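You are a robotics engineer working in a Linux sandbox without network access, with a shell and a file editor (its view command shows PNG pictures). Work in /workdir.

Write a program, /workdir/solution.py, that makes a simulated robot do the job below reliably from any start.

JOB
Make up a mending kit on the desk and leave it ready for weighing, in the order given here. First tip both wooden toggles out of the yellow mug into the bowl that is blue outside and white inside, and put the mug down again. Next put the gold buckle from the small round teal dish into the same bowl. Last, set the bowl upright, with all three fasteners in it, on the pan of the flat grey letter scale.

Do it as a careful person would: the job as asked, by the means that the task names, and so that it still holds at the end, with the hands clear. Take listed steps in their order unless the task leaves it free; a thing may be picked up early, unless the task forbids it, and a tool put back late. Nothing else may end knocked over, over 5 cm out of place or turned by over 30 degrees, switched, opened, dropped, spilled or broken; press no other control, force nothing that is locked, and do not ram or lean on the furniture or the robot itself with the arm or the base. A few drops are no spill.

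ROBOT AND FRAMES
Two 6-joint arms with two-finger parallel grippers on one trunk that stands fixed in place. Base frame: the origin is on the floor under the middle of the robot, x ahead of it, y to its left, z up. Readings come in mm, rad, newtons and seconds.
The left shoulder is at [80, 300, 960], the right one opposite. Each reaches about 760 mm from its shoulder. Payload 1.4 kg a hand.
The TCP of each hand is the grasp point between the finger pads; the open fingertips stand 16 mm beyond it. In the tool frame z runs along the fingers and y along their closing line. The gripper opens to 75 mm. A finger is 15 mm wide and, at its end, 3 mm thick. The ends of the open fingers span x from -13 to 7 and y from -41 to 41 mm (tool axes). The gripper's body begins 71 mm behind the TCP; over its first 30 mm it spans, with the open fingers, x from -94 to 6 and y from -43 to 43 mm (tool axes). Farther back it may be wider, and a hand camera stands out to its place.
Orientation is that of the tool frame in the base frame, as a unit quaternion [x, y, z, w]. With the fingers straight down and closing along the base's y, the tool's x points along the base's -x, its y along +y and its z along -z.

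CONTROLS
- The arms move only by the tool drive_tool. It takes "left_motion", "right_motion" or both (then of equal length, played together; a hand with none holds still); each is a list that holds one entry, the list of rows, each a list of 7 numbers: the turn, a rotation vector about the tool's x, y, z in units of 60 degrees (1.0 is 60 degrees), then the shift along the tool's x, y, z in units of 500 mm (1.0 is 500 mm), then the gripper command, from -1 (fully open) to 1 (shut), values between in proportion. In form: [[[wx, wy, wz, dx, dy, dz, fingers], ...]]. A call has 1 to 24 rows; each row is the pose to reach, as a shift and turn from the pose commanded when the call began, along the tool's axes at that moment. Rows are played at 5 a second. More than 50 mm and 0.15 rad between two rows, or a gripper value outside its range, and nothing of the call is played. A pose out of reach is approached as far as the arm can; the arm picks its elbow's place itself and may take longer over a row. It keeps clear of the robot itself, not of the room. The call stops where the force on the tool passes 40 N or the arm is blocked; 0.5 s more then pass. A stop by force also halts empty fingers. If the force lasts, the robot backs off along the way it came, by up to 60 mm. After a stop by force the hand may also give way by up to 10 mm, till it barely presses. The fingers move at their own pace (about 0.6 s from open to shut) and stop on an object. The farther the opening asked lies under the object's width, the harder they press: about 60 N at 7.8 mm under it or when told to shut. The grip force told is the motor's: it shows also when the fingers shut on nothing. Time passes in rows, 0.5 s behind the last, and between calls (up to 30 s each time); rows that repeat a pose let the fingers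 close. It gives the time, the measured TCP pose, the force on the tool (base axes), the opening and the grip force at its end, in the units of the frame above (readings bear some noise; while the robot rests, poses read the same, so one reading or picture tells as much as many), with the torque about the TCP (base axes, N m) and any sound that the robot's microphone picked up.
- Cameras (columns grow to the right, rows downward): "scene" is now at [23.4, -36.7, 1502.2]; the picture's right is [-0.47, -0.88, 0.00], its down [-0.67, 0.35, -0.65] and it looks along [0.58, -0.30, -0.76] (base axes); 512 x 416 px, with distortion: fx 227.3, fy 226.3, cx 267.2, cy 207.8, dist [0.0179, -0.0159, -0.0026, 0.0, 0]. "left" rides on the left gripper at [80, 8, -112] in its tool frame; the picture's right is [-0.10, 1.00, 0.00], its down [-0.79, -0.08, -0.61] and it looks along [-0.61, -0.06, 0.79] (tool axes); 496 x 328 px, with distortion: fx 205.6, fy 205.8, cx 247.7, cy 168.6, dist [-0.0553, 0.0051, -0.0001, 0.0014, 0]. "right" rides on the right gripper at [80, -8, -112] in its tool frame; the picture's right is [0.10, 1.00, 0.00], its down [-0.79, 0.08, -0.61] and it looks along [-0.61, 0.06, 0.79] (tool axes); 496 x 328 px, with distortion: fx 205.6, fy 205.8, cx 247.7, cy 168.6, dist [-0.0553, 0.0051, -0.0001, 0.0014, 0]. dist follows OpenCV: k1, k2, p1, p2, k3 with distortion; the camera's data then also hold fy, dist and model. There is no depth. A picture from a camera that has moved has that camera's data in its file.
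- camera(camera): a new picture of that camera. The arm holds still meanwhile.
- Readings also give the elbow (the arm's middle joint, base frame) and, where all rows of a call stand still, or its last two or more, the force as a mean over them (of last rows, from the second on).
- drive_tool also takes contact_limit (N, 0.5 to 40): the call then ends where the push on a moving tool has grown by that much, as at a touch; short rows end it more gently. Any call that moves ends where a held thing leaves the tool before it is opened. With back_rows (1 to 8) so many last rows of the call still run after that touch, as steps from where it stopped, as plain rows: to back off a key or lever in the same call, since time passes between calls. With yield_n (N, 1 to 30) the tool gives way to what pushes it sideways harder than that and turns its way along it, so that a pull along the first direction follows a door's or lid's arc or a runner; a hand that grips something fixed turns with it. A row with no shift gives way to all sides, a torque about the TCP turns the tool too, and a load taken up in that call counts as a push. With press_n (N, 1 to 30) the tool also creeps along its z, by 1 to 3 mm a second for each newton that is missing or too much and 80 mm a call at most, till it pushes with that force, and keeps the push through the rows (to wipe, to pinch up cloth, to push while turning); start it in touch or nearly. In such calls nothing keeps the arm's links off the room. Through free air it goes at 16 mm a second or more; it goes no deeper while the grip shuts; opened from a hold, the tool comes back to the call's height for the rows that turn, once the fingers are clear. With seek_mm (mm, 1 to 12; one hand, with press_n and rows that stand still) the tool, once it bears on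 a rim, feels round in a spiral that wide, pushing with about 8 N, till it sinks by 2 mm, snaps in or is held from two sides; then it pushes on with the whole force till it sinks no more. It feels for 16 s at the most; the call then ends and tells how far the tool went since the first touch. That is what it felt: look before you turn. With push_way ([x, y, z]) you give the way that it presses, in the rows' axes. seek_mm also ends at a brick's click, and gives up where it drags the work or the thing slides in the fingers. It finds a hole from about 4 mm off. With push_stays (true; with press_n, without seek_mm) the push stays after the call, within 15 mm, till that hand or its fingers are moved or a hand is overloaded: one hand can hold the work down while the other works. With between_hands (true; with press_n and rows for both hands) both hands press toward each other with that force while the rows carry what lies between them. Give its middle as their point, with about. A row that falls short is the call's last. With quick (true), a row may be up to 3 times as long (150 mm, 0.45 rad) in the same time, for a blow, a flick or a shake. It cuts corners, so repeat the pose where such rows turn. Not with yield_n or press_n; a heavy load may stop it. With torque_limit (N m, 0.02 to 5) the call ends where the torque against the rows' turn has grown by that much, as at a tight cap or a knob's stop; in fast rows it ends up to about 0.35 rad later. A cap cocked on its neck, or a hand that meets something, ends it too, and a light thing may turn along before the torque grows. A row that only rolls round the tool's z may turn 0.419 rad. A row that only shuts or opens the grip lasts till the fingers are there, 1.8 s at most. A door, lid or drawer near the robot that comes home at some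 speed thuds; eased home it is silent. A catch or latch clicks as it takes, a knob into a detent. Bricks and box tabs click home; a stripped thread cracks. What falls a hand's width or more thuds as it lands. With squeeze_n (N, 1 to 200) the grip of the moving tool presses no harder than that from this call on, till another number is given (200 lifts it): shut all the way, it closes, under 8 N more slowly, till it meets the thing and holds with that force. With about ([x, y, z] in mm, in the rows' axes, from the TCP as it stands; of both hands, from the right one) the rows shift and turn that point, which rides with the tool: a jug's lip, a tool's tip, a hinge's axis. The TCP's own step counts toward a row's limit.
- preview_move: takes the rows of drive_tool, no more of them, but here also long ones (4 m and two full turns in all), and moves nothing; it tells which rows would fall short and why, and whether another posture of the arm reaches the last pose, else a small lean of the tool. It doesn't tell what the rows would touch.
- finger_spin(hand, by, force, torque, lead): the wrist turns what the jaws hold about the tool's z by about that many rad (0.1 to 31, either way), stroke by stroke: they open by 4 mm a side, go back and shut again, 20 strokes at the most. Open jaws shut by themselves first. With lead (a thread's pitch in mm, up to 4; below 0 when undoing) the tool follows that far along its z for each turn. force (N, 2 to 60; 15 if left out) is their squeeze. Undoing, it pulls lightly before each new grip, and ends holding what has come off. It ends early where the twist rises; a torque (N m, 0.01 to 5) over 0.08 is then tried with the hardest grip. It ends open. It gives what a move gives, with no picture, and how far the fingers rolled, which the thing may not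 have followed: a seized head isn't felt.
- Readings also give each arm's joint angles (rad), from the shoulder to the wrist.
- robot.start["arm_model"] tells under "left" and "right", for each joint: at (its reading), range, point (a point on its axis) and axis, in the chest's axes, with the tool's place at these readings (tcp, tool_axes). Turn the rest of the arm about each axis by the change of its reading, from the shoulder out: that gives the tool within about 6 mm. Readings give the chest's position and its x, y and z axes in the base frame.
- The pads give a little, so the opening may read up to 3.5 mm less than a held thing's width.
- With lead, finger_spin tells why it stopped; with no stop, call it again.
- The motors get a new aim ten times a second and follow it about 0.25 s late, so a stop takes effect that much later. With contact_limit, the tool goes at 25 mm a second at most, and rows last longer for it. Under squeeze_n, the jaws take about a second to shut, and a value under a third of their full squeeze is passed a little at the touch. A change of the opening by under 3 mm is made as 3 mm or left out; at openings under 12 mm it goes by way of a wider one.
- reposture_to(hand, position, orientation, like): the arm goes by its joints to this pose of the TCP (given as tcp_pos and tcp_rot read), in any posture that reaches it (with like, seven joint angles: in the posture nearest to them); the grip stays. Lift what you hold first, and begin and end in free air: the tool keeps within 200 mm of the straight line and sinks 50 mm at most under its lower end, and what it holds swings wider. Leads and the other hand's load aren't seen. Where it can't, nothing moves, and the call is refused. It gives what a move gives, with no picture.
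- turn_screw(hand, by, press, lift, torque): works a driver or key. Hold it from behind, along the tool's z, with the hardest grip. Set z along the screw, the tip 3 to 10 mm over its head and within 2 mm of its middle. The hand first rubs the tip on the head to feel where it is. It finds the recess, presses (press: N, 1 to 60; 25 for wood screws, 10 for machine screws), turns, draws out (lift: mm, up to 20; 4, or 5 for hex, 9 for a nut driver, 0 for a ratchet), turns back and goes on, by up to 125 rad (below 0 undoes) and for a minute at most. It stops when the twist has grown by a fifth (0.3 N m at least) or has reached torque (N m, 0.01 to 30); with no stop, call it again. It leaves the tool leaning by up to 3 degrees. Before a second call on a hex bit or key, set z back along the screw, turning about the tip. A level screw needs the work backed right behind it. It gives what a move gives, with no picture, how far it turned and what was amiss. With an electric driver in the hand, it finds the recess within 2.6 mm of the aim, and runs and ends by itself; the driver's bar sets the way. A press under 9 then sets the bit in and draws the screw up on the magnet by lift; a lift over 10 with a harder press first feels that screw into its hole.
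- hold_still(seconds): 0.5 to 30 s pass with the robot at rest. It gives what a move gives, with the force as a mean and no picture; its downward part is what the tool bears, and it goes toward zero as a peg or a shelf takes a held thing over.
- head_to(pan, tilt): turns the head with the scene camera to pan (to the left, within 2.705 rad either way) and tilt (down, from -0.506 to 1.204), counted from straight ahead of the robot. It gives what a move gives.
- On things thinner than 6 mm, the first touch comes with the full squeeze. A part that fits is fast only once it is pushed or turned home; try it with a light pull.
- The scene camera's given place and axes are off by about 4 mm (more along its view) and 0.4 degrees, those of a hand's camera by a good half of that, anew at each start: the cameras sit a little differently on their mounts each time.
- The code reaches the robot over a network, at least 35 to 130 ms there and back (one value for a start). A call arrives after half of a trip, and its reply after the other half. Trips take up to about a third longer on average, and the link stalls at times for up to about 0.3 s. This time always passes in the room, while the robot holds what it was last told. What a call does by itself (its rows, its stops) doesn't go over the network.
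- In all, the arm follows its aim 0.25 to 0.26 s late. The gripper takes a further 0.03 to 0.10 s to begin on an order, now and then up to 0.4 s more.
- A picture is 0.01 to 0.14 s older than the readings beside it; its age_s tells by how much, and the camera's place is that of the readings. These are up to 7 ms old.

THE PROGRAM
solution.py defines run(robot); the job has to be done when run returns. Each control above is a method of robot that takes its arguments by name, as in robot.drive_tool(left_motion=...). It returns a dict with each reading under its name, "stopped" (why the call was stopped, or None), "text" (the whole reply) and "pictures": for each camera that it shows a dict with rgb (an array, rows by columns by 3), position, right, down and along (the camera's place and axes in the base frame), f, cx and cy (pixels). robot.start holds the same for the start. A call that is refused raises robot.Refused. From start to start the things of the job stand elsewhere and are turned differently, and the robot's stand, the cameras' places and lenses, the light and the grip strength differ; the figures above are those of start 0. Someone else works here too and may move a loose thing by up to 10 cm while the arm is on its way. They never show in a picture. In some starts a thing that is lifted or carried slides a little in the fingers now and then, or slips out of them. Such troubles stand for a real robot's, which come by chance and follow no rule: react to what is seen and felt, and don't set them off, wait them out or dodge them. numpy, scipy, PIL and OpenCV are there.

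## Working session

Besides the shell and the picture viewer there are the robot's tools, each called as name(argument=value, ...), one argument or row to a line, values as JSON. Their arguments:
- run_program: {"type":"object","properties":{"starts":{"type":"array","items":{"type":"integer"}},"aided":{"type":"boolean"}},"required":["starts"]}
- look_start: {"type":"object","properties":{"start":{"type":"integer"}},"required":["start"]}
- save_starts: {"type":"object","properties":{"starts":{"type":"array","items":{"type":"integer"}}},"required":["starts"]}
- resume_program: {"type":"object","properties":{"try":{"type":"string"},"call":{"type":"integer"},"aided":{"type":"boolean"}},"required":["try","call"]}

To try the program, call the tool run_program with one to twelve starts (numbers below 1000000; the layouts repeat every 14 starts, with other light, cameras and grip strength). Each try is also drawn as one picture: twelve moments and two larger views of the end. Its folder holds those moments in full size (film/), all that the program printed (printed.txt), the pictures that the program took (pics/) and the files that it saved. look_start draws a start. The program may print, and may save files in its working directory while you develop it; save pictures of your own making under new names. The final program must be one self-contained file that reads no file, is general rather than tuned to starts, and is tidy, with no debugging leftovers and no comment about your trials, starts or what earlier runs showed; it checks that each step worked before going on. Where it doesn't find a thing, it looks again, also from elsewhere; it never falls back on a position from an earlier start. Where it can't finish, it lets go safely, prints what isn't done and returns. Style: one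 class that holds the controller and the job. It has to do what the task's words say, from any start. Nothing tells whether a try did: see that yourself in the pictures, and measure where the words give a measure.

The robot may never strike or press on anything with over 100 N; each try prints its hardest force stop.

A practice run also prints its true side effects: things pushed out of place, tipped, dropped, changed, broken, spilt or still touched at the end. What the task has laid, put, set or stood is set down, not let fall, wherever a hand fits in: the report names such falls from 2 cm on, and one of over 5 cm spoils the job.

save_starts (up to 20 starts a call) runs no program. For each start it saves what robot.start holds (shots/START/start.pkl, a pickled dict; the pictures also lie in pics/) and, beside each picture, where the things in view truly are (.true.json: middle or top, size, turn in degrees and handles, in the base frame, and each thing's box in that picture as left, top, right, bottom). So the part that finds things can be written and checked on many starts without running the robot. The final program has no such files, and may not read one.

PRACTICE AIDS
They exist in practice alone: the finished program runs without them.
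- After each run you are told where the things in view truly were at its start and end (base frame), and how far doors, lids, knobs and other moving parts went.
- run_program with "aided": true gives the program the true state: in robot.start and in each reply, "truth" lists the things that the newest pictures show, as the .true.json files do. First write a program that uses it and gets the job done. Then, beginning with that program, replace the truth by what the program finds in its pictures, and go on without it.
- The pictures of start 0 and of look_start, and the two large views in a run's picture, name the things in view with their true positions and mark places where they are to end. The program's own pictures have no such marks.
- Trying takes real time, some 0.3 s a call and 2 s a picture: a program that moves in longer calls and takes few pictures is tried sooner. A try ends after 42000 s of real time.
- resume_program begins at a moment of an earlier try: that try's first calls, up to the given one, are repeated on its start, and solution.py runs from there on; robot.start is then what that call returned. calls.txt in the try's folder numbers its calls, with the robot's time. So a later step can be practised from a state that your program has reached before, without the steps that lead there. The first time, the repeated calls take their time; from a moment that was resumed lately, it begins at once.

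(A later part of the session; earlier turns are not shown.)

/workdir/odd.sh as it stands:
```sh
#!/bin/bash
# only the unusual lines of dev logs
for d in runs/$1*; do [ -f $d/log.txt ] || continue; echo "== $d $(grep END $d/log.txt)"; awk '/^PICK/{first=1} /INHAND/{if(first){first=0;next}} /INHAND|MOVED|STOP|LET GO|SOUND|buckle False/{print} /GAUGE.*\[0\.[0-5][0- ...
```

run_program(
  starts=[160,161,162,163,164,165,166,167,168,169,170,171],
  aided=true,
)

```text
start 160: the program ran to its end; ended at 197 s after 128 calls; force stops 0; side effects: none; picture: runs/029_start160/film.png
truly, at the start (base frame, mm): mug middle [507.0, -137.0, 807.0], turned 179.0 degrees; cereal bowl middle [488.0, 23.0, 794.0], turned -25.0 degrees; belt buckle middle [533.0, 262.0, 766.0], turned 179.0 degrees; letter scale pan top [736.0, -60.0, 778.0], turned 179.0 degrees; trinket dish middle [533.0, 262.0, 771.0], turned 179.0 degrees; ink pad middle [516.0, -518.0, 766.0], turned -91.0 degrees; rubber stamp middle [596.0, -519.0, 794.0], turned -91.0 degrees; flat battery middle [699.0, -397.0, 766.0], turned -178.0 degrees; thread spool middle [706.0, 408.0, 787.0], turned -139.0 degrees; flat battery middle [698.0, -425.0, 766.0], turned 174.0 degrees; battery charger middle [736.0, -302.0, 776.0], turned -91.0 degrees; sewing machine switch middle [738.0, 393.0, 795.0], turned to -0.0 degrees (shut 0.0, open 20.0); sewing speed dial middle [752.0, 424.0, 875.0], turned to 0.0 degrees (shut 0.0, open 70.0); charger contact 3 middle [765.0, -314.0, 790.0], slid to -0.0 (shut 0.0, open 4.0); charger contact 2 middle [766.0, -292.0, 790.0], slid to -0.0 (shut 0.0, open 4.0); charger contact 4 middle [765.0, -336.0, 790.0], slid to -0.0 (shut 0.0, open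 4.0)
truly, at the end (base frame, mm): mug middle [504.0, -137.0, 807.0], turned 178.0 degrees; cereal bowl middle [731.0, -58.0, 812.0], turned -7.0 degrees; wooden toggle middle [734.0, -82.0, 791.0], turned -170.0 degrees; wooden toggle middle [732.0, -69.0, 791.0], turned -166.0 degrees; belt buckle middle [747.0, -64.0, 799.0], turned 170.0 degrees; letter scale pan top [736.0, -60.0, 778.0], turned 179.0 degrees; letter scale middle [737.0, -42.0, 769.0], turned 179.0 degrees; trinket dish middle [533.0, 260.0, 771.0], turned 179.0 degrees; letter scale tare button middle [684.0, 45.0, 779.0], slid to -0.0 (shut 0.0, open 2.0); charger contact 1 middle [766.0, -270.0, 790.0], slid to -0.0 (shut 0.0, open 4.0); charger contact 2 middle [766.0, -292.0, 790.0], slid to -0.0 (shut 0.0, open 4.0); battery charger middle [736.0, -302.0, 776.0], turned -91.0 degrees; charger contact 3 middle [765.0, -314.0, 790.0], slid to -0.0 (shut 0.0, open 4.0); charger contact 4 middle [765.0, -336.0, 790.0], slid to -0.0 (shut 0.0, open 4.0); thread spool middle [706.0, 408.0, 787.0], turned -139.0 degrees; stapler middle [940.0, 113.0, 776.0], turned -171.0 degrees
truly, parts that move: sewing machine switch turns from 0 (shut) to 20 (open) degrees: -0 at the start, -0 to -0 on the way, -0 at the end; sewing speed dial turns from 0 (shut) to 70 (open) degrees: 0 at the start, 0 to 0 on the way, 0 at the end; charger contact 3 slides from 0 (shut) to 4 (open) mm: -0 at the start, -0 to -0 on the way, -0 at the end; charger contact 2 slides from 0 (shut) to 4 (open) mm: -0 at the start, -0 to -0 on the way, -0 at the end; charger contact 4 slides from 0 (shut) to 4 (open) mm: -0 at the start, -0 to -0 on the way, -0 at the end; letter scale tare button slides from 0 (shut) to 2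 (open) mm: -0 at the start, -0 to -0 on the way, -0 at the end; charger contact 1 slides from 0 (shut) to 4 (open) mm: -0 at the start, -0 to -0 on the way, -0 at the end; stitch selector turns from 0 (shut) to 70 (open) degrees: 0 at the start, 0 to 0 on the way, 0 at the end
Trouble: the left arm stopped: stopped in row 10 (left hand): the held thing left the tool; the commanded pose is now the measured one
The mending kit stands on the scale.

start 161: the program ran to its end; ended at 138 s after 93 calls; force stops 0; side effects: none; picture: runs/029_start161/film.png
truly, at the start (base frame, mm): mug middle [656.0, -133.0, 807.0], turned -129.0 degrees; cereal bowl middle [461.0, 7.0, 794.0], turned -136.0 degrees; belt buckle middle [355.0, 131.0, 766.0], turned -129.0 degrees; letter scale pan top [735.0, 96.0, 778.0], turned -129.0 degrees; sewing speed dial middle [360.0, 403.0, 875.0], turned to 0.0 degrees (shut 0.0, open 70.0); sewing machine switch middle [376.0, 372.0, 795.0], turned to -0.0 degrees (shut 0.0, open 20.0); thread spool middle [345.0, 357.0, 787.0], turned -86.0 degrees; stitch selector middle [360.0, 403.0, 965.0], turned to 0.0 degrees (shut 0.0, open 70.0); handwheel middle [460.0, 418.0, 975.0], turned to -0.0 degrees (shut 0.0, open 360.0); empty bobbin middle [279.0, 403.0, 766.0], turned -129.0 degrees; trinket dish middle [355.0, 131.0, 771.0], turned -129.0 degrees; sewing machine middle [299.0, 548.0, 926.0], turned -39.0 degrees; letter scale tare button middle [619.0, 118.0, 779.0], slid to -0.0 (shut 0.0, open 2.0); stapler middle [721.0, 363.0, 776.0], turned -119.0 degrees; stapler arm middle [720.0, 362.0, 801.0], turned to -0.0 degrees (shut 0.0, open 9.0); bobbin cover middle [149.0, 576.0, 830.0], slid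 to 0.0 (shut 0.0, open 28.0)
truly, at the end (base frame, mm): mug middle [655.0, -136.0, 807.0], turned -123.0 degrees; cereal bowl middle [739.0, 93.0, 812.0], turned -91.0 degrees; wooden toggle middle [757.0, 93.0, 791.0], turned 123.0 degrees; belt buckle middle [733.0, 108.0, 794.0], turned -115.0 degrees; letter scale pan top [735.0, 96.0, 778.0], turned -129.0 degrees; letter scale tare button middle [619.0, 118.0, 779.0], slid to -0.0 (shut 0.0, open 2.0); letter scale middle [721.0, 107.0, 769.0], turned -129.0 degrees; stapler arm middle [720.0, 362.0, 801.0], turned to -0.0 degrees (shut 0.0, open 9.0); stapler middle [721.0, 363.0, 776.0], turned -119.0 degrees; trinket dish middle [358.0, 129.0, 771.0], turned -129.0 degrees; handwheel middle [460.0, 418.0, 975.0], turned to -0.0 degrees (shut 0.0, open 360.0); battery charger middle [927.0, -52.0, 776.0], turned -39.0 degrees; stitch selector middle [360.0, 403.0, 965.0], turned to 0.0 degrees (shut 0.0, open 70.0); thread spool middle [774.0, 382.0, 1227.0], turned -49.0 degrees; winder spindle middle [404.0, 463.0, 1033.0], turned to 0.0 degrees (shut 0.0, open 360.0); battery charger cord middle [1058.0, 149.0, 772.0]
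truly, parts that move: sewing speed dial turns from 0 (shut) to 70 (open) degrees: 0 at the start, 0 to 0 on the way, 0 at the end; sewing machine switch turns from 0 (shut) to 20 (open) degrees: -0 at the start, -0 to -0 on the way, -0 at the end; stitch selector turns from 0 (shut) to 70 (open) degrees: 0 at the start, 0 to 0 on the way, 0 at the end; handwheel turns from 0 (shut) to 360 (open) degrees: -0 at the start, -0 to -0 on the way, -0 at the end; letter scale tare button slides from 0 (shut) to 2 (open) mm: -0 at the start, -0 to -0 on the way, -0 at the end; stapler arm turns from 0 (shut) to 9 (open) degrees: -0 at the start, -0 to -0 on the way, -0 at the end; bobbin cover slides from 0 (shut) to 28 (open) mm: 0 at the start, 0 to 0 on the way, 0 at the end; charger contact 1 slides from 0 (shut) to 4 (open) mm: -0 at the start, -0 to -0 on the way, -0 at the end
The mending kit stands on the scale.

start 162: the simulator could not run this start; take another

start 163: the program ran to its end; ended at 150 s after 99 calls; force stops 0; side effects: none; picture: runs/029_start163/film.png
truly, at the start (base frame, mm): mug middle [646.0, -177.0, 807.0], turned -128.0 degrees; cereal bowl middle [514.0, -92.0, 794.0], turned 26.0 degrees; belt buckle middle [343.0, 85.0, 766.0], turned -128.0 degrees; letter scale pan top [722.0, 53.0, 778.0], turned -128.0 degrees; handwheel middle [445.0, 373.0, 975.0], turned to -0.0 degrees (shut 0.0, open 360.0); sewing machine switch middle [361.0, 327.0, 795.0], turned to -0.0 degrees (shut 0.0, open 20.0); sewing speed dial middle [344.0, 357.0, 875.0], turned to 0.0 degrees (shut 0.0, open 70.0); thread spool middle [330.0, 311.0, 787.0], turned -85.0 degrees; stapler arm middle [706.0, 319.0,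 801.0], turned to -0.0 degrees (shut 0.0, open 9.0); stapler middle [706.0, 320.0, 776.0], turned -118.0 degrees; sewing machine cord middle [573.0, 521.0, 775.0]; empty bobbin middle [264.0, 357.0, 766.0], turned -128.0 degrees; letter scale tare button middle [607.0, 74.0, 779.0], slid to -0.0 (shut 0.0, open 2.0); sewing machine middle [282.0, 501.0, 926.0], turned -38.0 degrees; trinket dish middle [343.0, 85.0, 771.0], turned -128.0 degrees; letter scale middle [708.0, 64.0, 769.0], turned -128.0 degrees
truly, at the end (base frame, mm): mug middle [644.0, -181.0, 807.0], turned -124.0 degrees; cereal bowl middle [731.0, 40.0, 812.0], turned 69.0 degrees; wooden toggle middle [744.0, 48.0, 791.0], turned -81.0 degrees; wooden toggle middle [742.0, 22.0, 791.0], turned -164.0 degrees; belt buckle middle [730.0, 52.0, 794.0], turned -91.0 degrees; letter scale middle [708.0, 64.0, 769.0], turned -128.0 degrees; stapler arm middle [706.0, 319.0, 801.0], turned to -0.0 degrees (shut 0.0, open 9.0); stapler middle [706.0, 320.0, 776.0], turned -118.0 degrees; trinket dish middle [344.0, 84.0, 771.0], turned -128.0 degrees; battery charger middle [916.0, -93.0, 776.0], turned -38.0 degrees; handwheel middle [445.0, 373.0, 975.0], turned to -0.0 degrees (shut 0.0, open 360.0); stitch selector middle [344.0, 357.0, 965.0], turned to 0.0 degrees (shut 0.0, open 70.0); thread spool middle [330.0, 311.0, 787.0], turned -85.0 degrees; thread spool middle [759.0, 339.0, 1227.0], turned -49.0 degrees; battery charger cord middle [1045.0, 109.0, 772.0]; winder spindle middle [388.0, 418.0, 1033.0], turned to 0.0 degrees (shut 0.0, open 360.0)
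truly, parts that move: handwheel turns from 0 (shut) to 360 (open) degrees: -0 at the start, -0 to -0 on the way, -0 at the end; sewing machine switch turns from 0 (shut) to 20 (open) degrees: -0 at the start, -0 to -0 on the way, -0 at the end; sewing speed dial turns from 0 (shut) to 70 (open) degrees: 0 at the start, 0 to 0 on the way, 0 at the end; stapler arm turns from 0 (shut) to 9 (open) degrees: -0 at the start, -0 to -0 on the way, -0 at the end; letter scale tare button slides from 0 (shut) to 2 (open) mm: -0 at the start, -0 to -0 on the way, -0 at the end; stitch selector turns from 0 (shut) to 70 (open) degrees: 0 at the start, 0 to 0 on the way, 0 at the end; charger contact 1 slides from 0 (shut) to 4 (open) mm: -0 at the start, -0 to -0 on the way, -0 at the end; winder spindle turns from 0 (shut) to 360 (open) degrees: 0 at the start, 0 to 0 on the way, 0 at the end
The mending kit stands on the scale.

start 164: the program ran to its end; ended at 153 s after 96 calls; force stops 0; side effects: buckle was dropped, not set down; belt buckle was let fall 8 cm into its place; picture: runs/029_start164/film.png
truly, at the start (base frame, mm): mug middle [437.0, -206.0, 807.0], turned -175.0 degrees; cereal bowl middle [433.0, -18.0, 794.0], turned -139.0 degrees; belt buckle middle [417.0, 194.0, 766.0], turned -175.0 degrees; letter scale pan top [656.0, -103.0, 778.0], turned -175.0 degrees; trinket dish middle [417.0, 194.0, 771.0], turned -175.0 degrees; thread spool middle [571.0, 359.0, 787.0], turned -132.0 degrees; sewing machine switch middle [604.0, 347.0, 795.0], turned to -0.0 degrees (shut 0.0, open 20.0); sewing speed dial middle [615.0, 380.0, 875.0], turned to 0.0 degrees (shut 0.0, open 70.0); stitch selector middle [615.0, 380.0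, 965.0], turned to 0.0 degrees (shut 0.0, open 70.0); battery charger middle [684.0, -343.0, 776.0], turned -85.0 degrees; handwheel middle [696.0, 319.0, 975.0], turned to -0.0 degrees (shut 0.0, open 360.0); ink pad middle [491.0, -583.0, 766.0], turned -85.0 degrees; charger contact 1 middle [710.0, -308.0, 790.0], slid to -0.0 (shut 0.0, open 4.0); charger contact 2 middle [712.0, -329.0, 790.0], slid to -0.0 (shut 0.0, open 4.0); charger contact 3 middle [714.0, -351.0, 790.0], slid to -0.0 (shut 0.0, open 4.0); charger contact 4 middle [716.0, -373.0, 790.0], slid to -0.0 (shut 0.0, open 4.0)
truly, at the end (base frame, mm): mug middle [436.0, -207.0, 807.0], turned -175.0 degrees; cereal bowl middle [664.0, -109.0, 812.0], turned 124.0 degrees; wooden toggle middle [674.0, -119.0, 791.0], turned 142.0 degrees; wooden toggle middle [646.0, -107.0, 791.0], turned -141.0 degrees; belt buckle middle [669.0, -93.0, 795.0], turned 54.0 degrees; letter scale pan top [656.0, -103.0, 778.0], turned -175.0 degrees; trinket dish middle [416.0, 194.0, 771.0], turned -174.0 degrees; letter scale middle [654.0, -85.0, 769.0], turned -175.0 degrees; letter scale tare button middle [591.0, -5.0, 779.0], slid to -0.0 (shut 0.0, open 2.0); thread spool middle [571.0, 359.0, 787.0], turned -132.0 degrees; charger contact 1 middle [710.0, -308.0, 790.0], slid to -0.0 (shut 0.0, open 4.0); sewing machine switch middle [604.0, 347.0, 795.0], turned to -0.0 degrees (shut 0.0, open 20.0); sewing speed dial middle [615.0, 380.0, 875.0], turned to 0.0 degrees (shut 0.0, open 70.0); charger contact 2 middle [712.0, -329.0, 790.0], slid to -0.0 (shut 0.0, open 4.0); battery charger middle [684.0, -343.0, 776.0], turned -85.0 degrees; empty bobbin middle [559.0, 438.0, 766.0], turned -175.0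 degrees
truly, parts that move: sewing machine switch turns from 0 (shut) to 20 (open) degrees: -0 at the start, -0 to -0 on the way, -0 at the end; sewing speed dial turns from 0 (shut) to 70 (open) degrees: 0 at the start, 0 to 0 on the way, 0 at the end; stitch selector turns from 0 (shut) to 70 (open) degrees: 0 at the start, 0 to 0 on the way, 0 at the end; handwheel turns from 0 (shut) to 360 (open) degrees: -0 at the start, -0 to -0 on the way, -0 at the end; charger contact 1 slides from 0 (shut) to 4 (open) mm: -0 at the start, -0 to -0 on the way, -0 at the end; charger contact 2 slides from 0 (shut) to 4 (open) mm: -0 at the start, -0 to -0 on the way, -0 at the end; charger contact 3 slides from 0 (shut) to 4 (open) mm: -0 at the start, -0 to -0 on the way, -0 at the end; charger contact 4 slides from 0 (shut) to 4 (open) mm: -0 at the start, -0 to -0 on the way, -0 at the end
Trouble: the left arm stopped: stopped in row 7 (left hand): the held thing left the tool; the commanded pose is now the measured one
The mending kit stands on the scale.

start 165: the program ran to its end; ended at 127 s after 85 calls; force stops 0; side effects: none; picture: runs/029_start165/film.png
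truly, at the start (base frame, mm): mug middle [599.0, -284.0, 807.0], turned -139.0 degrees; cereal bowl middle [457.0, -132.0, 794.0], turned 114.0 degrees; belt buckle middle [351.0, 30.0, 766.0], turned -139.0 degrees; letter scale pan top [718.0, -74.0, 778.0], turned -139.0 degrees; sewing speed dial middle [405.0, 297.0, 875.0], turned to 0.0 degrees (shut 0.0, open 70.0); sewing machine switch middle [416.0, 264.0, 795.0], turned to -0.0 degrees (shut 0.0, open 20.0); handwheel middle [507.0, 294.0, 975.0], turned to -0.0 degrees (shut 0.0, open 360.0); stitch selector middle [405.0, 297.0, 965.0], turned to 0.0 degrees (shut 0.0, open 70.0); thread spool middle [382.0, 255.0, 787.0], turned -97.0 degrees; empty bobbin middle [326.0, 312.0, 766.0], turned -139.0 degrees; trinket dish middle [351.0, 30.0, 771.0], turned -139.0 degrees; sewing machine middle [372.0, 451.0, 926.0], turned -49.0 degrees; letter scale tare button middle [608.0, -31.0, 779.0], slid to -0.0 (shut 0.0, open 2.0); stapler arm middle [752.0, 191.0, 801.0], turned to -0.0 degrees (shut 0.0, open 9.0); stapler middle [753.0, 192.0, 776.0], turned -129.0 degrees; sewing machine cord middle [661.0, 414.0, 775.0]
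truly, at the end (base frame, mm): mug middle [600.0, -281.0, 807.0], turned -138.0 degrees; cereal bowl middle [724.0, -73.0, 812.0], turned 85.0 degrees; wooden toggle middle [739.0, -79.0, 791.0], turned 145.0 degrees; belt buckle middle [742.0, -78.0, 799.0], turned 160.0 degrees; letter scale pan top [718.0, -74.0, 778.0], turned -139.0 degrees; sewing speed dial middle [405.0, 297.0, 875.0], turned to 0.0 degrees (shut 0.0, open 70.0); sewing machine switch middle [416.0, 264.0, 795.0], turned to -0.0 degrees (shut 0.0, open 20.0); handwheel middle [507.0, 294.0, 975.0], turned to -0.0 degrees (shut 0.0, open 360.0); stitch selector middle [405.0, 297.0, 965.0], turned to 0.0 degrees (shut 0.0, open 70.0); thread spool middle [382.0, 255.0, 787.0], turned -97.0 degrees; letter scale tare button middle [608.0, -31.0, 779.0], slid to -0.0 (shut 0.0, open 2.0); letter scale middle [706.0, -60.0, 769.0], turned -139.0 degrees; empty bobbin middle [326.0, 312.0, 766.0], turned -139.0 degrees; trinket dish middle [351.0, 31.0, 771.0], turned -139.0 degrees; sewing machine middle [372.0, 451.0, 926.0], turned -49.0 degrees; stapler arm middle [752.0, 191.0, 801.0], turned to -0.0 degrees (shut 0.0, open 9.0)
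truly, parts that move: sewing speed dial turns from 0 (shut) to 70 (open) degrees: 0 at the start, 0 to 0 on the way, 0 at the end; sewing machine switch turns from 0 (shut) to 20 (open) degrees: -0 at the start, -0 to -0 on the way, -0 at the end; handwheel turns from 0 (shut) to 360 (open) degrees: -0 at the start, -0 to -0 on the way, -0 at the end; stitch selector turns from 0 (shut) to 70 (open) degrees: 0 at the start, 0 to 0 on the way, 0 at the end; letter scale tare button slides from 0 (shut) to 2 (open) mm: -0 at the start, -0 to -0 on the way, -0 at the end; stapler arm turns from 0 (shut) to 9 (open) degrees: -0 at the start, -0 to -0 on the way, -0 at the end; charger contact 1 slides from 0 (shut) to 4 (open) mm: -0 at the start, -0 to -0 on the way, -0 at the end; charger contact 2 slides from 0 (shut) to 4 (open) mm: -0 at the start, -0 to -0 on the way, -0 at the end
The mending kit stands on the scale.

start 166: the program ran to its end; ended at 183 s after 125 calls; force stops 0; side effects: none; picture: runs/029_start166/film.png
truly, at the start (base frame, mm): mug middle [663.0, -158.0, 807.0], turned -130.0 degrees; cereal bowl middle [561.0, -23.0, 794.0], turned -119.0 degrees; belt buckle middle [367.0, 112.0, 766.0], turned -130.0 degrees; letter scale pan top [746.0, 70.0, 778.0], turned -130.0 degrees; sewing speed dial middle [377.0, 384.0, 875.0], turned to 0.0 degrees (shut 0.0, open 70.0); thread spool middle [361.0, 339.0, 787.0], turned -87.0 degrees; stitch selector middle [377.0, 384.0, 965.0], turned to 0.0 degrees (shut 0.0, open 70.0); sewing machine switch middle [393.0, 353.0, 795.0], turned to -0.0 degrees (shut 0.0, open 20.0); empty bobbin middle [296.0, 386.0, 766.0], turned -130.0 degrees; handwheel middle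 [478.0, 398.0, 975.0], turned to -0.0 degrees (shut 0.0, open 360.0); sewing machine middle [319.0, 530.0, 926.0], turned -40.0 degrees; trinket dish middle [367.0, 112.0, 771.0], turned -130.0 degrees; stapler middle [737.0, 337.0, 776.0], turned -120.0 degrees; stapler arm middle [737.0, 336.0, 801.0], turned to -0.0 degrees (shut 0.0, open 9.0)
truly, at the end (base frame, mm): mug middle [644.0, -186.0, 807.0], turned -128.0 degrees; cereal bowl middle [729.0, 73.0, 812.0], turned -86.0 degrees; wooden toggle middle [731.0, 59.0, 791.0], turned 86.0 degrees; belt buckle middle [740.0, 82.0, 794.0], turned -120.0 degrees; letter scale pan top [746.0, 70.0, 778.0], turned -130.0 degrees; letter scale tare button middle [631.0, 94.0, 779.0], slid to -0.0 (shut 0.0, open 2.0); letter scale middle [732.0, 81.0, 769.0], turned -130.0 degrees; stapler arm middle [737.0, 336.0, 801.0], turned to -0.0 degrees (shut 0.0, open 9.0); stapler middle [737.0, 337.0, 776.0], turned -120.0 degrees; trinket dish middle [368.0, 112.0, 771.0], turned -130.0 degrees; battery charger middle [935.0, -81.0, 776.0], turned -40.0 degrees; sewing machine switch middle [393.0, 353.0, 795.0], turned to -0.0 degrees (shut 0.0, open 20.0); thread spool middle [361.0, 339.0, 787.0], turned -87.0 degrees; thread spool middle [790.0, 355.0, 1227.0], turned -50.0 degrees; winder spindle middle [422.0, 444.0, 1033.0], turned to 0.0 degrees (shut 0.0, open 360.0); thread spool middle [837.0, 365.0, 1227.0], turned -88.0 degrees
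truly, parts that move: sewing speed dial turns from 0 (shut) to 70 (open) degrees: 0 at the start, 0 to 0 on the way, 0 at the end; stitch selector turns from 0 (shut) to 70 (open) degrees: 0 at the start, 0 to 0 on the way, 0 at the end; sewing machine switch turns from 0 (shut) to 20 (open) degrees: -0 at the start, -0 to -0 on the way, -0 at the end; handwheel turns from 0 (shut) to 360 (open) degrees: -0 at the start, -0 to -0 on the way, -0 at the end; stapler arm turns from 0 (shut) to 9 (open) degrees: -0 at the start, -0 to -0 on the way, -0 at the end; presser bar slides from 0 (shut) to 16 (open) mm: 0 at the start, 0 to 0 on the way, 0 at the end; charger contact 2 slides from 0 (shut) to 4 (open) mm: -0 at the start, -0 to -0 on the way, -0 at the end; charger contact 1 slides from 0 (shut) to 4 (open) mm: -0 at the start, -0 to -0 on the way, -0 at the end
Trouble: the right arm stopped: stopped in row 4 (right hand): the held thing left the tool; the commanded pose is now the measured one
The mending kit stands on the scale.

start 167: the program ran to its end; ended at 234 s after 148 calls; force stops 0; side effects: none; picture: runs/029_start167/film.png
truly, at the start (base frame, mm): mug middle [461.0, -151.0, 807.0], turned 177.0 degrees; cereal bowl middle [494.0, 90.0, 794.0], turned -84.0 degrees; belt buckle middle [502.0, 247.0, 766.0], turned 177.0 degrees; letter scale pan top [693.0, -82.0, 778.0], turned 177.0 degrees; trinket dish middle [502.0, 247.0, 771.0], turned 177.0 degrees; ink pad middle [457.0, -531.0, 766.0], turned -93.0 degrees; rubber stamp middle [537.0, -536.0, 794.0], turned -93.0 degrees; thread spool middle [680.0, 387.0, 787.0], turned -141.0 degrees; battery charger middle [684.0, -324.0, 776.0], turned -93.0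 degrees; charger contact 1 middle [715.0, -293.0, 790.0], slid to -0.0 (shut 0.0, open 4.0); sewing machine switch middle [711.0, 371.0, 795.0], turned to -0.0 degrees (shut 0.0, open 20.0); stitch selector middle [727.0, 402.0, 965.0], turned to 0.0 degrees (shut 0.0, open 70.0); payment slip middle [645.0, -562.0, 760.0], turned -93.0 degrees; letter scale tare button middle [644.0, 25.0, 779.0], slid to -0.0 (shut 0.0, open 2.0); letter scale middle [694.0, -64.0, 769.0], turned 177.0 degrees; handwheel middle [797.0, 328.0, 975.0], turned to -0.0 degrees (shut 0.0, open 360.0)
truly, at the end (base frame, mm): mug middle [474.0, -150.0, 807.0], turned -175.0 degrees; cereal bowl middle [695.0, -85.0, 812.0], turned -144.0 degrees; wooden toggle middle [704.0, -82.0, 791.0], turned -65.0 degrees; wooden toggle middle [678.0, -101.0, 791.0], turned -40.0 degrees; belt buckle middle [696.0, -97.0, 799.0], turned 92.0 degrees; letter scale pan top [693.0, -82.0, 778.0], turned 177.0 degrees; trinket dish middle [502.0, 244.0, 771.0], turned 177.0 degrees; letter scale middle [694.0, -64.0, 769.0], turned 177.0 degrees; letter scale tare button middle [644.0, 25.0, 779.0], slid to -0.0 (shut 0.0, open 2.0); charger contact 1 middle [715.0, -293.0, 790.0], slid to -0.0 (shut 0.0, open 4.0); battery charger middle [684.0, -324.0, 776.0], turned -93.0 degrees; thread spool middle [680.0, 387.0, 787.0], turned -141.0 degrees; sewing machine switch middle [711.0, 371.0, 795.0], turned to -0.0 degrees (shut 0.0, open 20.0); flat battery middle [644.0, -417.0, 766.0], turned -180.0 degrees; stapler arm middle [902.0, 84.0, 801.0], turned to -0.0 degrees (shut 0.0, open 9.0); stapler middle [903.0, 84.0, 776.0], turned -173.0 degrees
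truly, parts that move: charger contact 1 slides from 0 (shut) to 4 (open) mm: -0 at the start, -0 to -0 on the way, -0 at the end; sewing machine switch turns from 0 (shut) to 20 (open) degrees: -0 at the start, -0 to -0 on the way, -0 at the end; stitch selector turns from 0 (shut) to 70 (open) degrees: 0 at the start, 0 to 0 on the way, 0 at the end; letter scale tare button slides from 0 (shut) to 2 (open) mm: -0 at the start, -0 to -0 on the way, -0 at the end; handwheel turns from 0 (shut) to 360 (open) degrees: -0 at the start, -0 to -0 on the way, -0 at the end; charger contact 2 slides from 0 (shut) to 4 (open) mm: -0 at the start, -0 to -0 on the way, -0 at the end; charger contact 3 slides from 0 (shut) to 4 (open) mm: -0 at the start, -0 to -0 on the way, -0 at the end; stapler arm turns from 0 (shut) to 9 (open) degrees: -0 at the start, -0 to -0 on the way, -0 at the end
The mending kit stands on the scale.

start 168: the program ran to its end; ended at 128 s after 84 calls; force stops 0; side effects: none; picture: runs/029_start168/film.png
truly, at the start (base frame, mm): mug middle [564.0, -308.0, 807.0], turned -142.0 degrees; cereal bowl middle [438.0, -146.0, 794.0], turned -140.0 degrees; belt buckle middle [329.0, 16.0, 766.0], turned -142.0 degrees; letter scale pan top [691.0, -102.0, 778.0], turned -142.0 degrees; stitch selector middle [394.0, 281.0, 965.0], turned to 0.0 degrees (shut 0.0, open 70.0); winder spindle middle [450.0, 330.0, 1033.0], turned to 0.0 degrees (shut 0.0, open 360.0); sewing speed dial middle [394.0, 281.0, 875.0], turned to 0.0 degrees (shut 0.0, open 70.0); handwheel middle [495.0, 273.0, 975.0], turned to -0.0 degrees (shut 0.0, open 360.0); sewing machine middle [366.0, 436.0, 926.0], turned -52.0 degrees;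 sewing start key middle [235.0, 504.0, 950.0], slid to -0.0 (shut 0.0, open 3.0); thread spool middle [369.0, 240.0, 787.0], turned -99.0 degrees; sewing machine switch middle [403.0, 248.0, 795.0], turned to -0.0 degrees (shut 0.0, open 20.0); needle bar middle [259.0, 523.0, 898.0], slid to 0.3 (shut 0.0, open 22.0); empty bobbin middle [315.0, 299.0, 766.0], turned -142.0 degrees; presser foot lever middle [240.0, 567.0, 965.0], turned to 0.1 degrees (shut 0.0, open 50.0); bobbin cover middle [226.0, 497.0, 830.0], slid to 0.0 (shut 0.0, open 28.0)
truly, at the end (base frame, mm): mug middle [563.0, -312.0, 807.0], turned -138.0 degrees; cereal bowl middle [700.0, -108.0, 812.0], turned -162.0 degrees; wooden toggle middle [692.0, -91.0, 791.0], turned 12.0 degrees; belt buckle middle [711.0, -118.0, 788.0], turned 147.0 degrees; letter scale pan top [691.0, -102.0, 778.0], turned -142.0 degrees; stitch selector middle [394.0, 281.0, 965.0], turned to 0.0 degrees (shut 0.0, open 70.0); winder spindle middle [450.0, 330.0, 1033.0], turned to 0.0 degrees (shut 0.0, open 360.0); letter scale middle [680.0, -88.0, 769.0], turned -142.0 degrees; letter scale tare button middle [583.0, -55.0, 779.0], slid to -0.0 (shut 0.0, open 2.0); sewing speed dial middle [394.0, 281.0, 875.0], turned to 0.0 degrees (shut 0.0, open 70.0); handwheel middle [495.0, 273.0, 975.0], turned to -0.0 degrees (shut 0.0, open 360.0); sewing machine middle [366.0, 436.0, 926.0], turned -52.0 degrees; sewing start key middle [235.0, 504.0, 950.0], slid to -0.0 (shut 0.0, open 3.0); thread spool middle [369.0, 240.0, 787.0], turned -99.0 degrees; sewing machine switch middle [403.0, 248.0, 795.0], turned to -0.0 degrees (shut 0.0, open 20.0); needle bar middle [259.0, 523.0, 898.0], slid to 0.3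 (shut 0.0, open 22.0)
truly, parts that move: stitch selector turns from 0 (shut) to 70 (open) degrees: 0 at the start, 0 to 0 on the way, 0 at the end; winder spindle turns from 0 (shut) to 360 (open) degrees: 0 at the start, 0 to 0 on the way, 0 at the end; sewing speed dial turns from 0 (shut) to 70 (open) degrees: 0 at the start, 0 to 0 on the way, 0 at the end; handwheel turns from 0 (shut) to 360 (open) degrees: -0 at the start, -0 to -0 on the way, -0 at the end; sewing start key slides from 0 (shut) to 3 (open) mm: -0 at the start, -0 to -0 on the way, -0 at the end; sewing machine switch turns from 0 (shut) to 20 (open) degrees: -0 at the start, -0 to -0 on the way, -0 at the end; needle bar slides from 0 (shut) to 22 (open) mm: 0.3 at the start, 0.3 to 0.3 on the way, 0.3 at the end; presser foot lever turns from 0 (shut) to 50 (open) degrees: 0.1 at the start, 0.1 to 0.1 on the way, 0.1 at the end
The mending kit stands on the scale.

start 169: the program ran to its end; ended at 147 s after 94 calls; force stops 0; side effects: none; picture: runs/029_start169/film.png
truly, at the start (base frame, mm): mug middle [600.0, -203.0, 807.0], turned -138.0 degrees; cereal bowl middle [460.0, -95.0, 794.0], turned 116.0 degrees; belt buckle middle [345.0, 105.0, 766.0], turned -138.0 degrees; letter scale pan top [714.0, 11.0, 778.0], turned -138.0 degrees; thread spool middle [369.0, 330.0, 787.0], turned -95.0 degrees; sewing machine switch middle [403.0, 340.0, 795.0], turned to -0.0 degrees (shut 0.0, open 20.0); sewing speed dial middle [391.0, 373.0, 875.0], turned to 0.0 degrees (shut 0.0, open 70.0); stitch selector middle [391.0, 373.0, 965.0], turned to 0.0 degrees (shut 0.0, open 70.0); trinket dish middle [345.0, 105.0, 771.0], turned -138.0 degrees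; handwheel middle [493.0, 372.0, 975.0], turned to -0.0 degrees (shut 0.0, open 360.0); empty bobbin middle [312.0, 386.0, 766.0], turned -138.0 degrees; sewing machine middle [354.0, 525.0, 926.0], turned -48.0 degrees; letter scale tare button middle [603.0, 51.0, 779.0], slid to -0.0 (shut 0.0, open 2.0); stapler middle [742.0, 277.0, 776.0], turned -128.0 degrees; stapler arm middle [741.0, 276.0, 801.0], turned to -0.0 degrees (shut 0.0, open 9.0); letter scale middle [702.0, 24.0, 769.0], turned -138.0 degrees
truly, at the end (base frame, mm): mug middle [604.0, -201.0, 807.0], turned -135.0 degrees; cereal bowl middle [719.0, 12.0, 812.0], turned 158.0 degrees; wooden toggle middle [728.0, 17.0, 791.0], turned -151.0 degrees; belt buckle middle [727.0, -4.0, 788.0], turned -152.0 degrees; letter scale pan top [714.0, 11.0, 778.0], turned -138.0 degrees; letter scale tare button middle [603.0, 51.0, 779.0], slid to -0.0 (shut 0.0, open 2.0); letter scale middle [702.0, 24.0, 769.0], turned -138.0 degrees; stapler arm middle [741.0, 276.0, 801.0], turned to -0.0 degrees (shut 0.0, open 9.0); stapler middle [742.0, 277.0, 776.0], turned -128.0 degrees; trinket dish middle [345.0, 101.0, 771.0], turned -138.0 degrees; battery charger middle [880.0, -165.0, 776.0], turned -48.0 degrees; thread spool middle [797.0, 287.0, 1227.0], turned -58.0 degrees; thread spool middle [369.0, 330.0, 787.0], turned -95.0 degrees; winder spindle middle [445.0, 426.0, 1033.0], turned to 0.0 degrees (shut 0.0, open 360.0); thread spool middle [844.0, 290.0, 1227.0], turned -96.0 degrees; thread spool middle [809.0, 325.0, 1227.0], turned -128.0 degrees
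truly, parts that move: sewing machine switch turns from 0 (shut) to 20 (open) degrees: -0 at the start, -0 to -0 on the way, -0 at the end; sewing speed dial turns from 0 (shut) to 70 (open) degrees: 0 at the start, 0 to 0 on the way, 0 at the end; stitch selector turns from 0 (shut) to 70 (open) degrees: 0 at the start, 0 to 0 on the way, 0 at the end; handwheel turns from 0 (shut) to 360 (open) degrees: -0 at the start, -0 to -0 on the way, -0 at the end; letter scale tare button slides from 0 (shut) to 2 (open) mm: -0 at the start, -0 to -0 on the way, -0 at the end; stapler arm turns from 0 (shut) to 9 (open) degrees: -0 at the start, -0 to -0 on the way, -0 at the end; charger contact 1 slides from 0 (shut) to 4 (open) mm: -0 at the start, -0 to -0 on the way, -0 at the end; charger contact 3 slides from 0 (shut) to 4 (open) mm: -0 at the start, -0 to -0 on the way, -0 at the end
The mending kit stands on the scale.

start 170: the program ran to its end; ended at 139 s after 91 calls; force stops 0; side effects: none; picture: runs/029_start170/film.png
truly, at the start (base frame, mm): mug middle [581.0, -204.0, 807.0], turned -140.0 degrees; cereal bowl middle [411.0, -40.0, 794.0], turned -62.0 degrees; belt buckle middle [338.0, 114.0, 766.0], turned -140.0 degrees; letter scale pan top [703.0, 5.0, 778.0], turned -140.0 degrees; thread spool middle [372.0, 338.0, 787.0], turned -97.0 degrees; sewing machine switch middle [406.0, 347.0, 795.0], turned to -0.0 degrees (shut 0.0, open 20.0); stitch selector middle [396.0, 380.0, 965.0], turned to 0.0 degrees (shut 0.0, open 70.0); empty bobbin middle [317.0, 396.0, 766.0], turned -140.0 degrees; handwheel middle [498.0, 375.0, 975.0], turned to -0.0 degrees (shut 0.0, open 360.0); trinket dish middle [338.0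, 114.0, 771.0], turned -140.0 degrees; sewing machine middle [365.0, 534.0, 926.0], turned -50.0 degrees; letter scale tare button middle [595.0, 49.0, 779.0], slid to -0.0 (shut 0.0, open 2.0); stapler middle [743.0, 270.0, 776.0], turned -130.0 degrees; stapler arm middle [742.0, 268.0, 801.0], turned to -0.0 degrees (shut 0.0, open 9.0)
truly, at the end (base frame, mm): mug middle [576.0, -212.0, 807.0], turned -135.0 degrees; cereal bowl middle [695.0, -5.0, 812.0], turned -103.0 degrees; wooden toggle middle [702.0, 3.0, 791.0], turned -115.0 degrees; belt buckle middle [711.0, -12.0, 795.0], turned 156.0 degrees; letter scale pan top [703.0, 5.0, 778.0], turned -140.0 degrees; thread spool middle [372.0, 338.0, 787.0], turned -97.0 degrees; sewing machine switch middle [406.0, 347.0, 795.0], turned to -0.0 degrees (shut 0.0, open 20.0); stitch selector middle [396.0, 380.0, 965.0], turned to 0.0 degrees (shut 0.0, open 70.0); empty bobbin middle [317.0, 396.0, 766.0], turned -140.0 degrees; letter scale tare button middle [595.0, 49.0, 779.0], slid to -0.0 (shut 0.0, open 2.0); letter scale middle [692.0, 18.0, 769.0], turned -140.0 degrees; handwheel middle [498.0, 375.0, 975.0], turned to -0.0 degrees (shut 0.0, open 360.0); trinket dish middle [338.0, 114.0, 771.0], turned -140.0 degrees; sewing machine middle [365.0, 534.0, 926.0], turned -50.0 degrees; charger contact 1 middle [864.0, -134.0, 790.0], slid to -0.0 (shut 0.0, open 4.0); charger contact 2 middle [878.0, -150.0, 790.0], slid to -0.0 (shut 0.0, open 4.0)
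truly, parts that move: sewing machine switch turns from 0 (shut) to 20 (open) degrees: -0 at the start, -0 to -0 on the way, -0 at the end; stitch selector turns from 0 (shut) to 70 (open) degrees: 0 at the start, 0 to 0 on the way, 0 at the end; handwheel turns from 0 (shut) to 360 (open) degrees: -0 at the start, -0 to -0 on the way, -0 at the end; letter scale tare button slides from 0 (shut) to 2 (open) mm: -0 at the start, -0 to -0 on the way, -0 at the end; stapler arm turns from 0 (shut) to 9 (open) degrees: -0 at the start, -0 to -0 on the way, -0 at the end; charger contact 1 slides from 0 (shut) to 4 (open) mm: -0 at the start, -0 to -0 on the way, -0 at the end; charger contact 2 slides from 0 (shut) to 4 (open) mm: -0 at the start, -0 to -0 on the way, -0 at the end; sewing speed dial turns from 0 (shut) to 70 (open) degrees: 0 at the start, 0 to 0 on the way, 0 at the end
The mending kit stands on the scale.

start 171: the program ran to its end; ended at 150 s after 90 calls; force stops 0; side effects: none; picture: runs/029_start171/film.png
truly, at the start (base frame, mm): mug middle [542.0, -210.0, 807.0], turned -177.0 degrees; cereal bowl middle [505.0, -16.0, 794.0], turned 137.0 degrees; belt buckle middle [536.0, 190.0, 766.0], turned -177.0 degrees; letter scale pan top [765.0, -115.0, 778.0], turned -177.0 degrees; trinket dish middle [536.0, 190.0, 771.0], turned -177.0 degrees; thread spool middle [697.0, 350.0, 787.0], turned -134.0 degrees; sewing machine switch middle [730.0, 337.0, 795.0], turned to -0.0 degrees (shut 0.0, open 20.0); stitch selector middle [741.0, 369.0, 965.0], turned to 0.0 degrees (shut 0.0, open 70.0); ink pad middle [582.0, -589.0, 766.0], turned -87.0 degrees; rubber stamp middle [662.0, -584.0, 794.0], turned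 -87.0 degrees; flat battery middle [754.0, -453.0, 766.0], turned -173.0 degrees; battery charger middle [784.0, -357.0, 776.0], turned -87.0 degrees; flat battery middle [756.0, -481.0, 766.0], turned 178.0 degrees; charger contact 1 middle [811.0, -322.0, 790.0], slid to -0.0 (shut 0.0, open 4.0); charger contact 2 middle [813.0, -344.0, 790.0], slid to -0.0 (shut 0.0, open 4.0); handwheel middle [820.0, 305.0, 975.0], turned to -0.0 degrees (shut 0.0, open 360.0)
truly, at the end (base frame, mm): mug middle [545.0, -210.0, 807.0], turned -176.0 degrees; cereal bowl middle [766.0, -119.0, 812.0], turned 98.0 degrees; wooden toggle middle [750.0, -104.0, 791.0], turned 38.0 degrees; wooden toggle middle [782.0, -114.0, 791.0], turned 83.0 degrees; belt buckle middle [771.0, -134.0, 794.0], turned 103.0 degrees; letter scale pan top [765.0, -115.0, 778.0], turned -177.0 degrees; letter scale middle [764.0, -97.0, 769.0], turned -177.0 degrees; trinket dish middle [536.0, 190.0, 771.0], turned -177.0 degrees; letter scale tare button middle [704.0, -15.0, 779.0], slid to -0.0 (shut 0.0, open 2.0); charger contact 1 middle [811.0, -322.0, 790.0], slid to -0.0 (shut 0.0, open 4.0); charger contact 2 middle [813.0, -344.0, 790.0], slid to -0.0 (shut 0.0, open 4.0); battery charger middle [784.0, -357.0, 776.0], turned -87.0 degrees; charger contact 3 middle [814.0, -366.0, 790.0], slid to -0.0 (shut 0.0, open 4.0); charger contact 4 middle [815.0, -388.0, 790.0], slid to -0.0 (shut 0.0, open 4.0); sewing machine switch middle [730.0, 337.0, 795.0], turned to -0.0 degrees (shut 0.0, open 20.0); sewing speed dial middle [741.0, 369.0, 875.0], turned to 0.0 degrees (shut 0.0, open 70.0)
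truly, parts that move: sewing machine switch turns from 0 (shut) to 20 (open) degrees: -0 at the start, -0 to -0 on the way, -0 at the end; stitch selector turns from 0 (shut) to 70 (open) degrees: 0 at the start, 0 to 0 on the way, 0 at the end; charger contact 1 slides from 0 (shut) to 4 (open) mm: -0 at the start, -0 to -0 on the way, -0 at the end; charger contact 2 slides from 0 (shut) to 4 (open) mm: -0 at the start, -0 to -0 on the way, -0 at the end; handwheel turns from 0 (shut) to 360 (open) degrees: -0 at the start, -0 to -0 on the way, -0 at the end; letter scale tare button slides from 0 (shut) to 2 (open) mm: -0 at the start, -0 to -0 on the way, -0 at the end; charger contact 3 slides from 0 (shut) to 4 (open) mm: -0 at the start, -0 to -0 on the way, -0 at the end; charger contact 4 slides from 0 (shut) to 4 (open) mm: -0 at the start, -0 to -0 on the way, -0 at the end
The mending kit stands on the scale.
```

```bash
cd /workdir; ./odd.sh 029 | cut -c1-170 | grep -v "^#.*GAUGE"
```

```text
== runs/029_start160 END t 196.8 calls 128
  INHAND #19 mug tilt-off 4 loc [ 2.  3. 36.] w 13.1
  INHAND #28 mug tilt-off -16 loc [-11.   4.  38.] w 13.1
  INHAND #30 mug tilt-off -3 loc [-16.   6.  42.] w 13.1
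  STOP 54 clock: 82.8 | left_tcp_pos: [525.8, 189.6, 858.2] | left_tcp_rot: [-0.134, 0.889, 0.004, 0.439] | left_wrist_force: [-0.4, -0.6, 0.6] | left
  INHAND #54 buckle tilt-off 133 loc [ 70. -37.  84.] w 0.0
LET GO 54
  INHAND #88 buckle tilt-off 121 loc [ 7.  3. 14.] w 23.1
  INHAND #89 buckle tilt-off 68 loc [ 5.  6. 14.] w 23.1
  INHAND #93 buckle tilt-off 132 loc [ 6.  7. 18.] w 23.1
  contents (568,0) (554,0) (602,0) (528,0) (372,530)
== runs/029_start161 END t 137.3 calls 93
  MOVED #38 mug [-2. -4. -5.] tcp-to-it 52
  contents (530,0) (523,434)
== runs/029_start163 END t 149.4 calls 99
  INHAND #82 bowl tilt-off 7 loc [ 39. -79.  32.] w 3.6
  INHAND #86 bowl tilt-off 3 loc [ 41. -74.  37.] w 2.9
  contents (538,0) (436,495)
== runs/029_start164 END t 152.4 calls 96
  INHAND #28 mug tilt-off -1 loc [-13.  -0.  48.] w 13.3
  STOP 61 clock: 98.9 | left_tcp_pos: [419.2, -4.4, 846.1] | left_tcp_rot: [0.27, 0.809, -0.192, 0.485] | left_wrist_force: [0.4, -0.3, -0.7] | left_w
  INHAND #61 buckle tilt-off -50 loc [71. -8. 34.] w 0.0
LET GO 61
  contents (532,0) (345,519)
== runs/029_start165 END t 126.5 calls 85
  contents (474,0) (366,355)
== runs/029_start166 END t 182.8 calls 125
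  STOP 20 clock: 23.5 | left_tcp_pos: [305.5, 302.0, 889.2] | left_tcp_rot: [0.0, 1.0, 0.003, 0.0] | left_wrist_force: [-0.4, -0.9, 0.9] | left_wrist_
  INHAND #20 mug tilt-off -3 loc [75.  6. 69.] w 0.0
LET GO 20
  contents (0,0) (0,0) (0,0) (529,0) (516,485)
== runs/029_start167 END t 233.3 calls 148
  MOVED #3 bowl [ 50. -16.   0.] tcp-to-it 244
  INHAND #24 mug tilt-off -11 loc [ 40. -41.  17.] w 8.2
  SOUND 26 heard: thud
  INHAND #26 mug tilt-off -19 loc [ 31. -48.  32.] w 6.5
  INHAND #29 mug tilt-off 16 loc [ 33. -56.  20.] w 6.3
  INHAND #31 mug tilt-off -1 loc [ 32. -55.  19.] w 6.3
  MOVED #142 buckle [-8. -2. -8.] tcp-to-it 70
  contents (280,0) (255,0) (330,0) (519,0) (346,573)
== runs/029_start168 END t 127.5 calls 84
  contents (500,0) (513,319)
== runs/029_start169 END t 146.7 calls 94
  MOVED #71 bowl [-6.  7.  1.] tcp-to-it 71
  MOVED #71 buckle [-15.   8.  -3.] tcp-to-it 90
  INHAND #75 bowl tilt-off 9 loc [ 40. -51.  27.] w 4.3
  INHAND #79 bowl tilt-off 0 loc [ 37. -48.  27.] w 4.3
  contents (567,0) (312,590)
== runs/029_start170 END t 138.6 calls 91
  INHAND #19 mug tilt-off 6 loc [-24.  -4.  49.] w 13.6
  INHAND #25 mug tilt-off -0 loc [-5. -1. 48.] w 13.6
  INHAND #33 mug tilt-off 6 loc [-13.  -6.  56.] w 13.6
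  INHAND #35 mug tilt-off 1 loc [-11.  -6.  56.] w 13.6
  MOVED #38 mug [-6. -7. -9.] tcp-to-it 55
  contents (447,0) (416,411)
== runs/029_start171 END t 149.3 calls 90
  MOVED #74 bowl [-5. -4.  0.] tcp-to-it 66
  MOVED #74 buckle [-6. -4.  0.] tcp-to-it 65
  contents (553,0) (485,532)
```

```bash
cd /workdir && sed -n '/PICK buckle/,/LET GO/p' runs/029_start164/log.txt | cut -c1-200; cat t_hand.py; python3 t_hand.py 029_start164 buckle 48 62; python3 t_hand.py 029_start160 buckle 48 55
```

```text
PICK buckle t 56.5
#41 look left: bowl[-0. -3.] dish[ 2. -2.]
  buckle True 0.72 [420. 192. 764.]
#42 settle left [-1.9 -0.4  1.6] -> [-1.5  0.3 -1. ] in 2 tcp [427. 193. 844.]
#45 look scene: bowl[-1. -3.] dish[ 1. -1.] mug[-1. -3.]+3deg scale[ 2. -6.] (scale 0.92) (mugness 0.89)
#46 look left: bowl[ 1. -5.] dish[ 3. -1.]
  buckle True 0.86 [421. 193. 764.]
#48 fingers left 40 -> 40.0 err [-4.9  0.4 -5.4] -> [-4.6  0.4 -3.8] F [0.3, -0.4, -2.9]
#49 settle left [ 1.3 -0.3 -0.7] -> [ 1.3 -0.3 -0.7] in 0 tcp [422. 193. 787.]
#52 fingers left 32 -> 32.2 err [ 2.7 -0.9  9.5] -> [ 2.6 -0.4  9.4] F [0.6, -0.3, 4.9]
#53 fingers left 0 -> 23.2 err [ 2.6 -0.4  9.4] -> [ 2.5 -0.6  9.4] F [-0.3, 0.7, 4.9]
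  INHAND #54 buckle tilt-off 0 loc [ 5.  4. 15.] w 23.2
#54 settle left [-2.   0.6 -3.5] -> [-2.   0.6 -3.5] in 0 tcp [419. 194. 801.]
  offsets left [-0.6 -0.5  0.9 -3.6  0.2  3.2] lean 11 w 23.2
#56 settle left [-1.2  1.  -2.8] -> [ 0.2 -0.2 -0.1] in 2 tcp [416.  92. 869.]
#59 look scene: bowl[ 1. -4.] mug[-1. -4.]+3deg scale[ 5. -6.] (scale 0.92) (mugness 0.88)
  STOP 61 clock: 98.9 | left_tcp_pos: [419.2, -4.4, 846.1] | left_tcp_rot: [0.27, 0.809, -0.192, 0.485] | left_wrist_force: [0.4, -0.3, -0.7] | left_wrist_torque: [-0.05, 0.01, -0.04] | left_gripper_w
  INHAND #61 buckle tilt-off -50 loc [71. -8. 34.] w 0.0
LET GO 61
from replay import *
N = {'mug': 'mug', 'bowl': 'cereal bowl', 'buckle': 'belt buckle'}
run,name,a,b=sys.argv[1],sys.argv[2],int(sys.argv[3]),int(sys.argv[4])
L=pickle.load(open(glob.glob(f'/workdir/runs/{run}*/log.pkl')[0],'rb'))
for i,(n,kw,r) in enumerate(L,1):
    if a<=i<=b and n=='drive_tool':
        h='left' if 'left_motion' in kw else 'right'
        t={x['name']:x for x in r.get('truth') or []}.get(N[name])
        T=pose_from(Rotation.from_quat(r[h+'_tcp_rot']),r[h+'_tcp_pos'])
        print(i,len(kw[h+'_motion'][0]),'t',r['clock'],'tcp',T[:3,3].round(),'w',r[h+'_gripper_width'],'g',r[h+'_grasp_force'],'loc',np.linalg.solve(T,np.r_[t['centre'],1])[:3] if t else None,'z',t and t['centre'][2],'tilt',t and t['tilt'],(r['stopped'] or '')[:17])
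48 2 t 75.5 tcp [416. 199. 847.] w 40.0 g 0.2 loc [-20.01  -8.25  78.11] z 766.0 tilt 0 
49 9 t 77.9 tcp [414. 198. 792.] w 40.0 g 0.1 loc [-8.43 -4.73 24.84] z 766.0 tilt 0 
50 4 t 79.2 tcp [414. 197. 785.] w 40.0 g 0.2 loc [-6.33 -3.65 17.65] z 766.0 tilt 0 
51 4 t 80.6 tcp [415. 197. 784.] w 40.0 g 0.1 loc [-5.37 -3.7  17.46] z 766.0 tilt 0 
52 2 t 81.8 tcp [415. 197. 784.] w 32.2 g 0.9 loc [-4.41 -4.09 17.55] z 766.0 tilt 0 
53 3 t 83.2 tcp [415. 197. 784.] w 23.2 g 50.8 loc [-4.85 -1.93 17.52] z 766.0 tilt 0 
54 7 t 85.2 tcp [410. 198. 806.] w 23.2 g 50.8 loc [-4.86 -2.21 18.4 ] z 787.0 tilt 1 
55 15 t 88.8 tcp [406. 191. 826.] w 23.0 g 51.1 loc [ 0.1  -1.1   7.55] z 822.0 tilt 62 
56 19 t 93.3 tcp [413.  97. 855.] w 23.0 g 50.9 loc [-13.18  -8.6    8.1 ] z 865.0 tilt 80 
57 2 t 94.3 tcp [413.  96. 854.] w 23.0 g 50.5 loc [-13.81  -5.95   7.67] z 864.0 tilt 79 
58 2 t 95.2 tcp [415.  96. 858.] w 23.0 g 51.5 loc [-13.31  -7.33   7.71] z 868.0 tilt 80 
60 2 t 96.5 tcp [415.  96. 858.] w 23.0 g 51.1 loc [-13.4   -7.33   7.68] z 868.0 tilt 80 
61 15 t 98.9 tcp [419.  -4. 846.] w 0.0 g 37.7 loc [58.22 -7.88 36.74] z 778.0 tilt 26 stopped in row 7 
62 3 t 100.1 tcp [419.  -4. 846.] w 0.0 g 37.5 loc [58.21 -7.81 36.76] z 778.0 tilt 26 
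48 4 t 70.3 tcp [534. 267. 780.] w 40.0 g 0.0 loc [ 1.76 -5.07 13.51] z 766.0 tilt 0 
49 2 t 71.3 tcp [534. 267. 779.] w 39.9 g 0.1 loc [ 1.73 -5.06 13.21] z 766.0 tilt 0 
50 2 t 72.5 tcp [534. 268. 780.] w 31.9 g 0.0 loc [ 0.72 -2.53 13.65] z 766.0 tilt 0 
51 3 t 73.8 tcp [534. 268. 780.] w 23.1 g 52.1 loc [ 1.09  0.43 13.67] z 766.0 tilt 0 
52 7 t 75.9 tcp [530. 269. 799.] w 23.1 g 52.3 loc [ 1.04 -0.   14.97] z 784.0 tilt 2 
53 17 t 79.8 tcp [523. 256. 852.] w 23.1 g 51.6 loc [ 3.63  2.58 17.56] z 841.0 tilt 58 
54 19 t 82.8 tcp [526. 190. 858.] w 0.0 g 40.0 loc [ 65.55 -44.97  81.29] z 762.0 tilt 180 stopped in row 10
55 3 t 84.0 tcp [526. 190. 858.] w 0.0 g 40.0 loc [ 65.6  -44.87  81.36] z 762.0 tilt 180 
```

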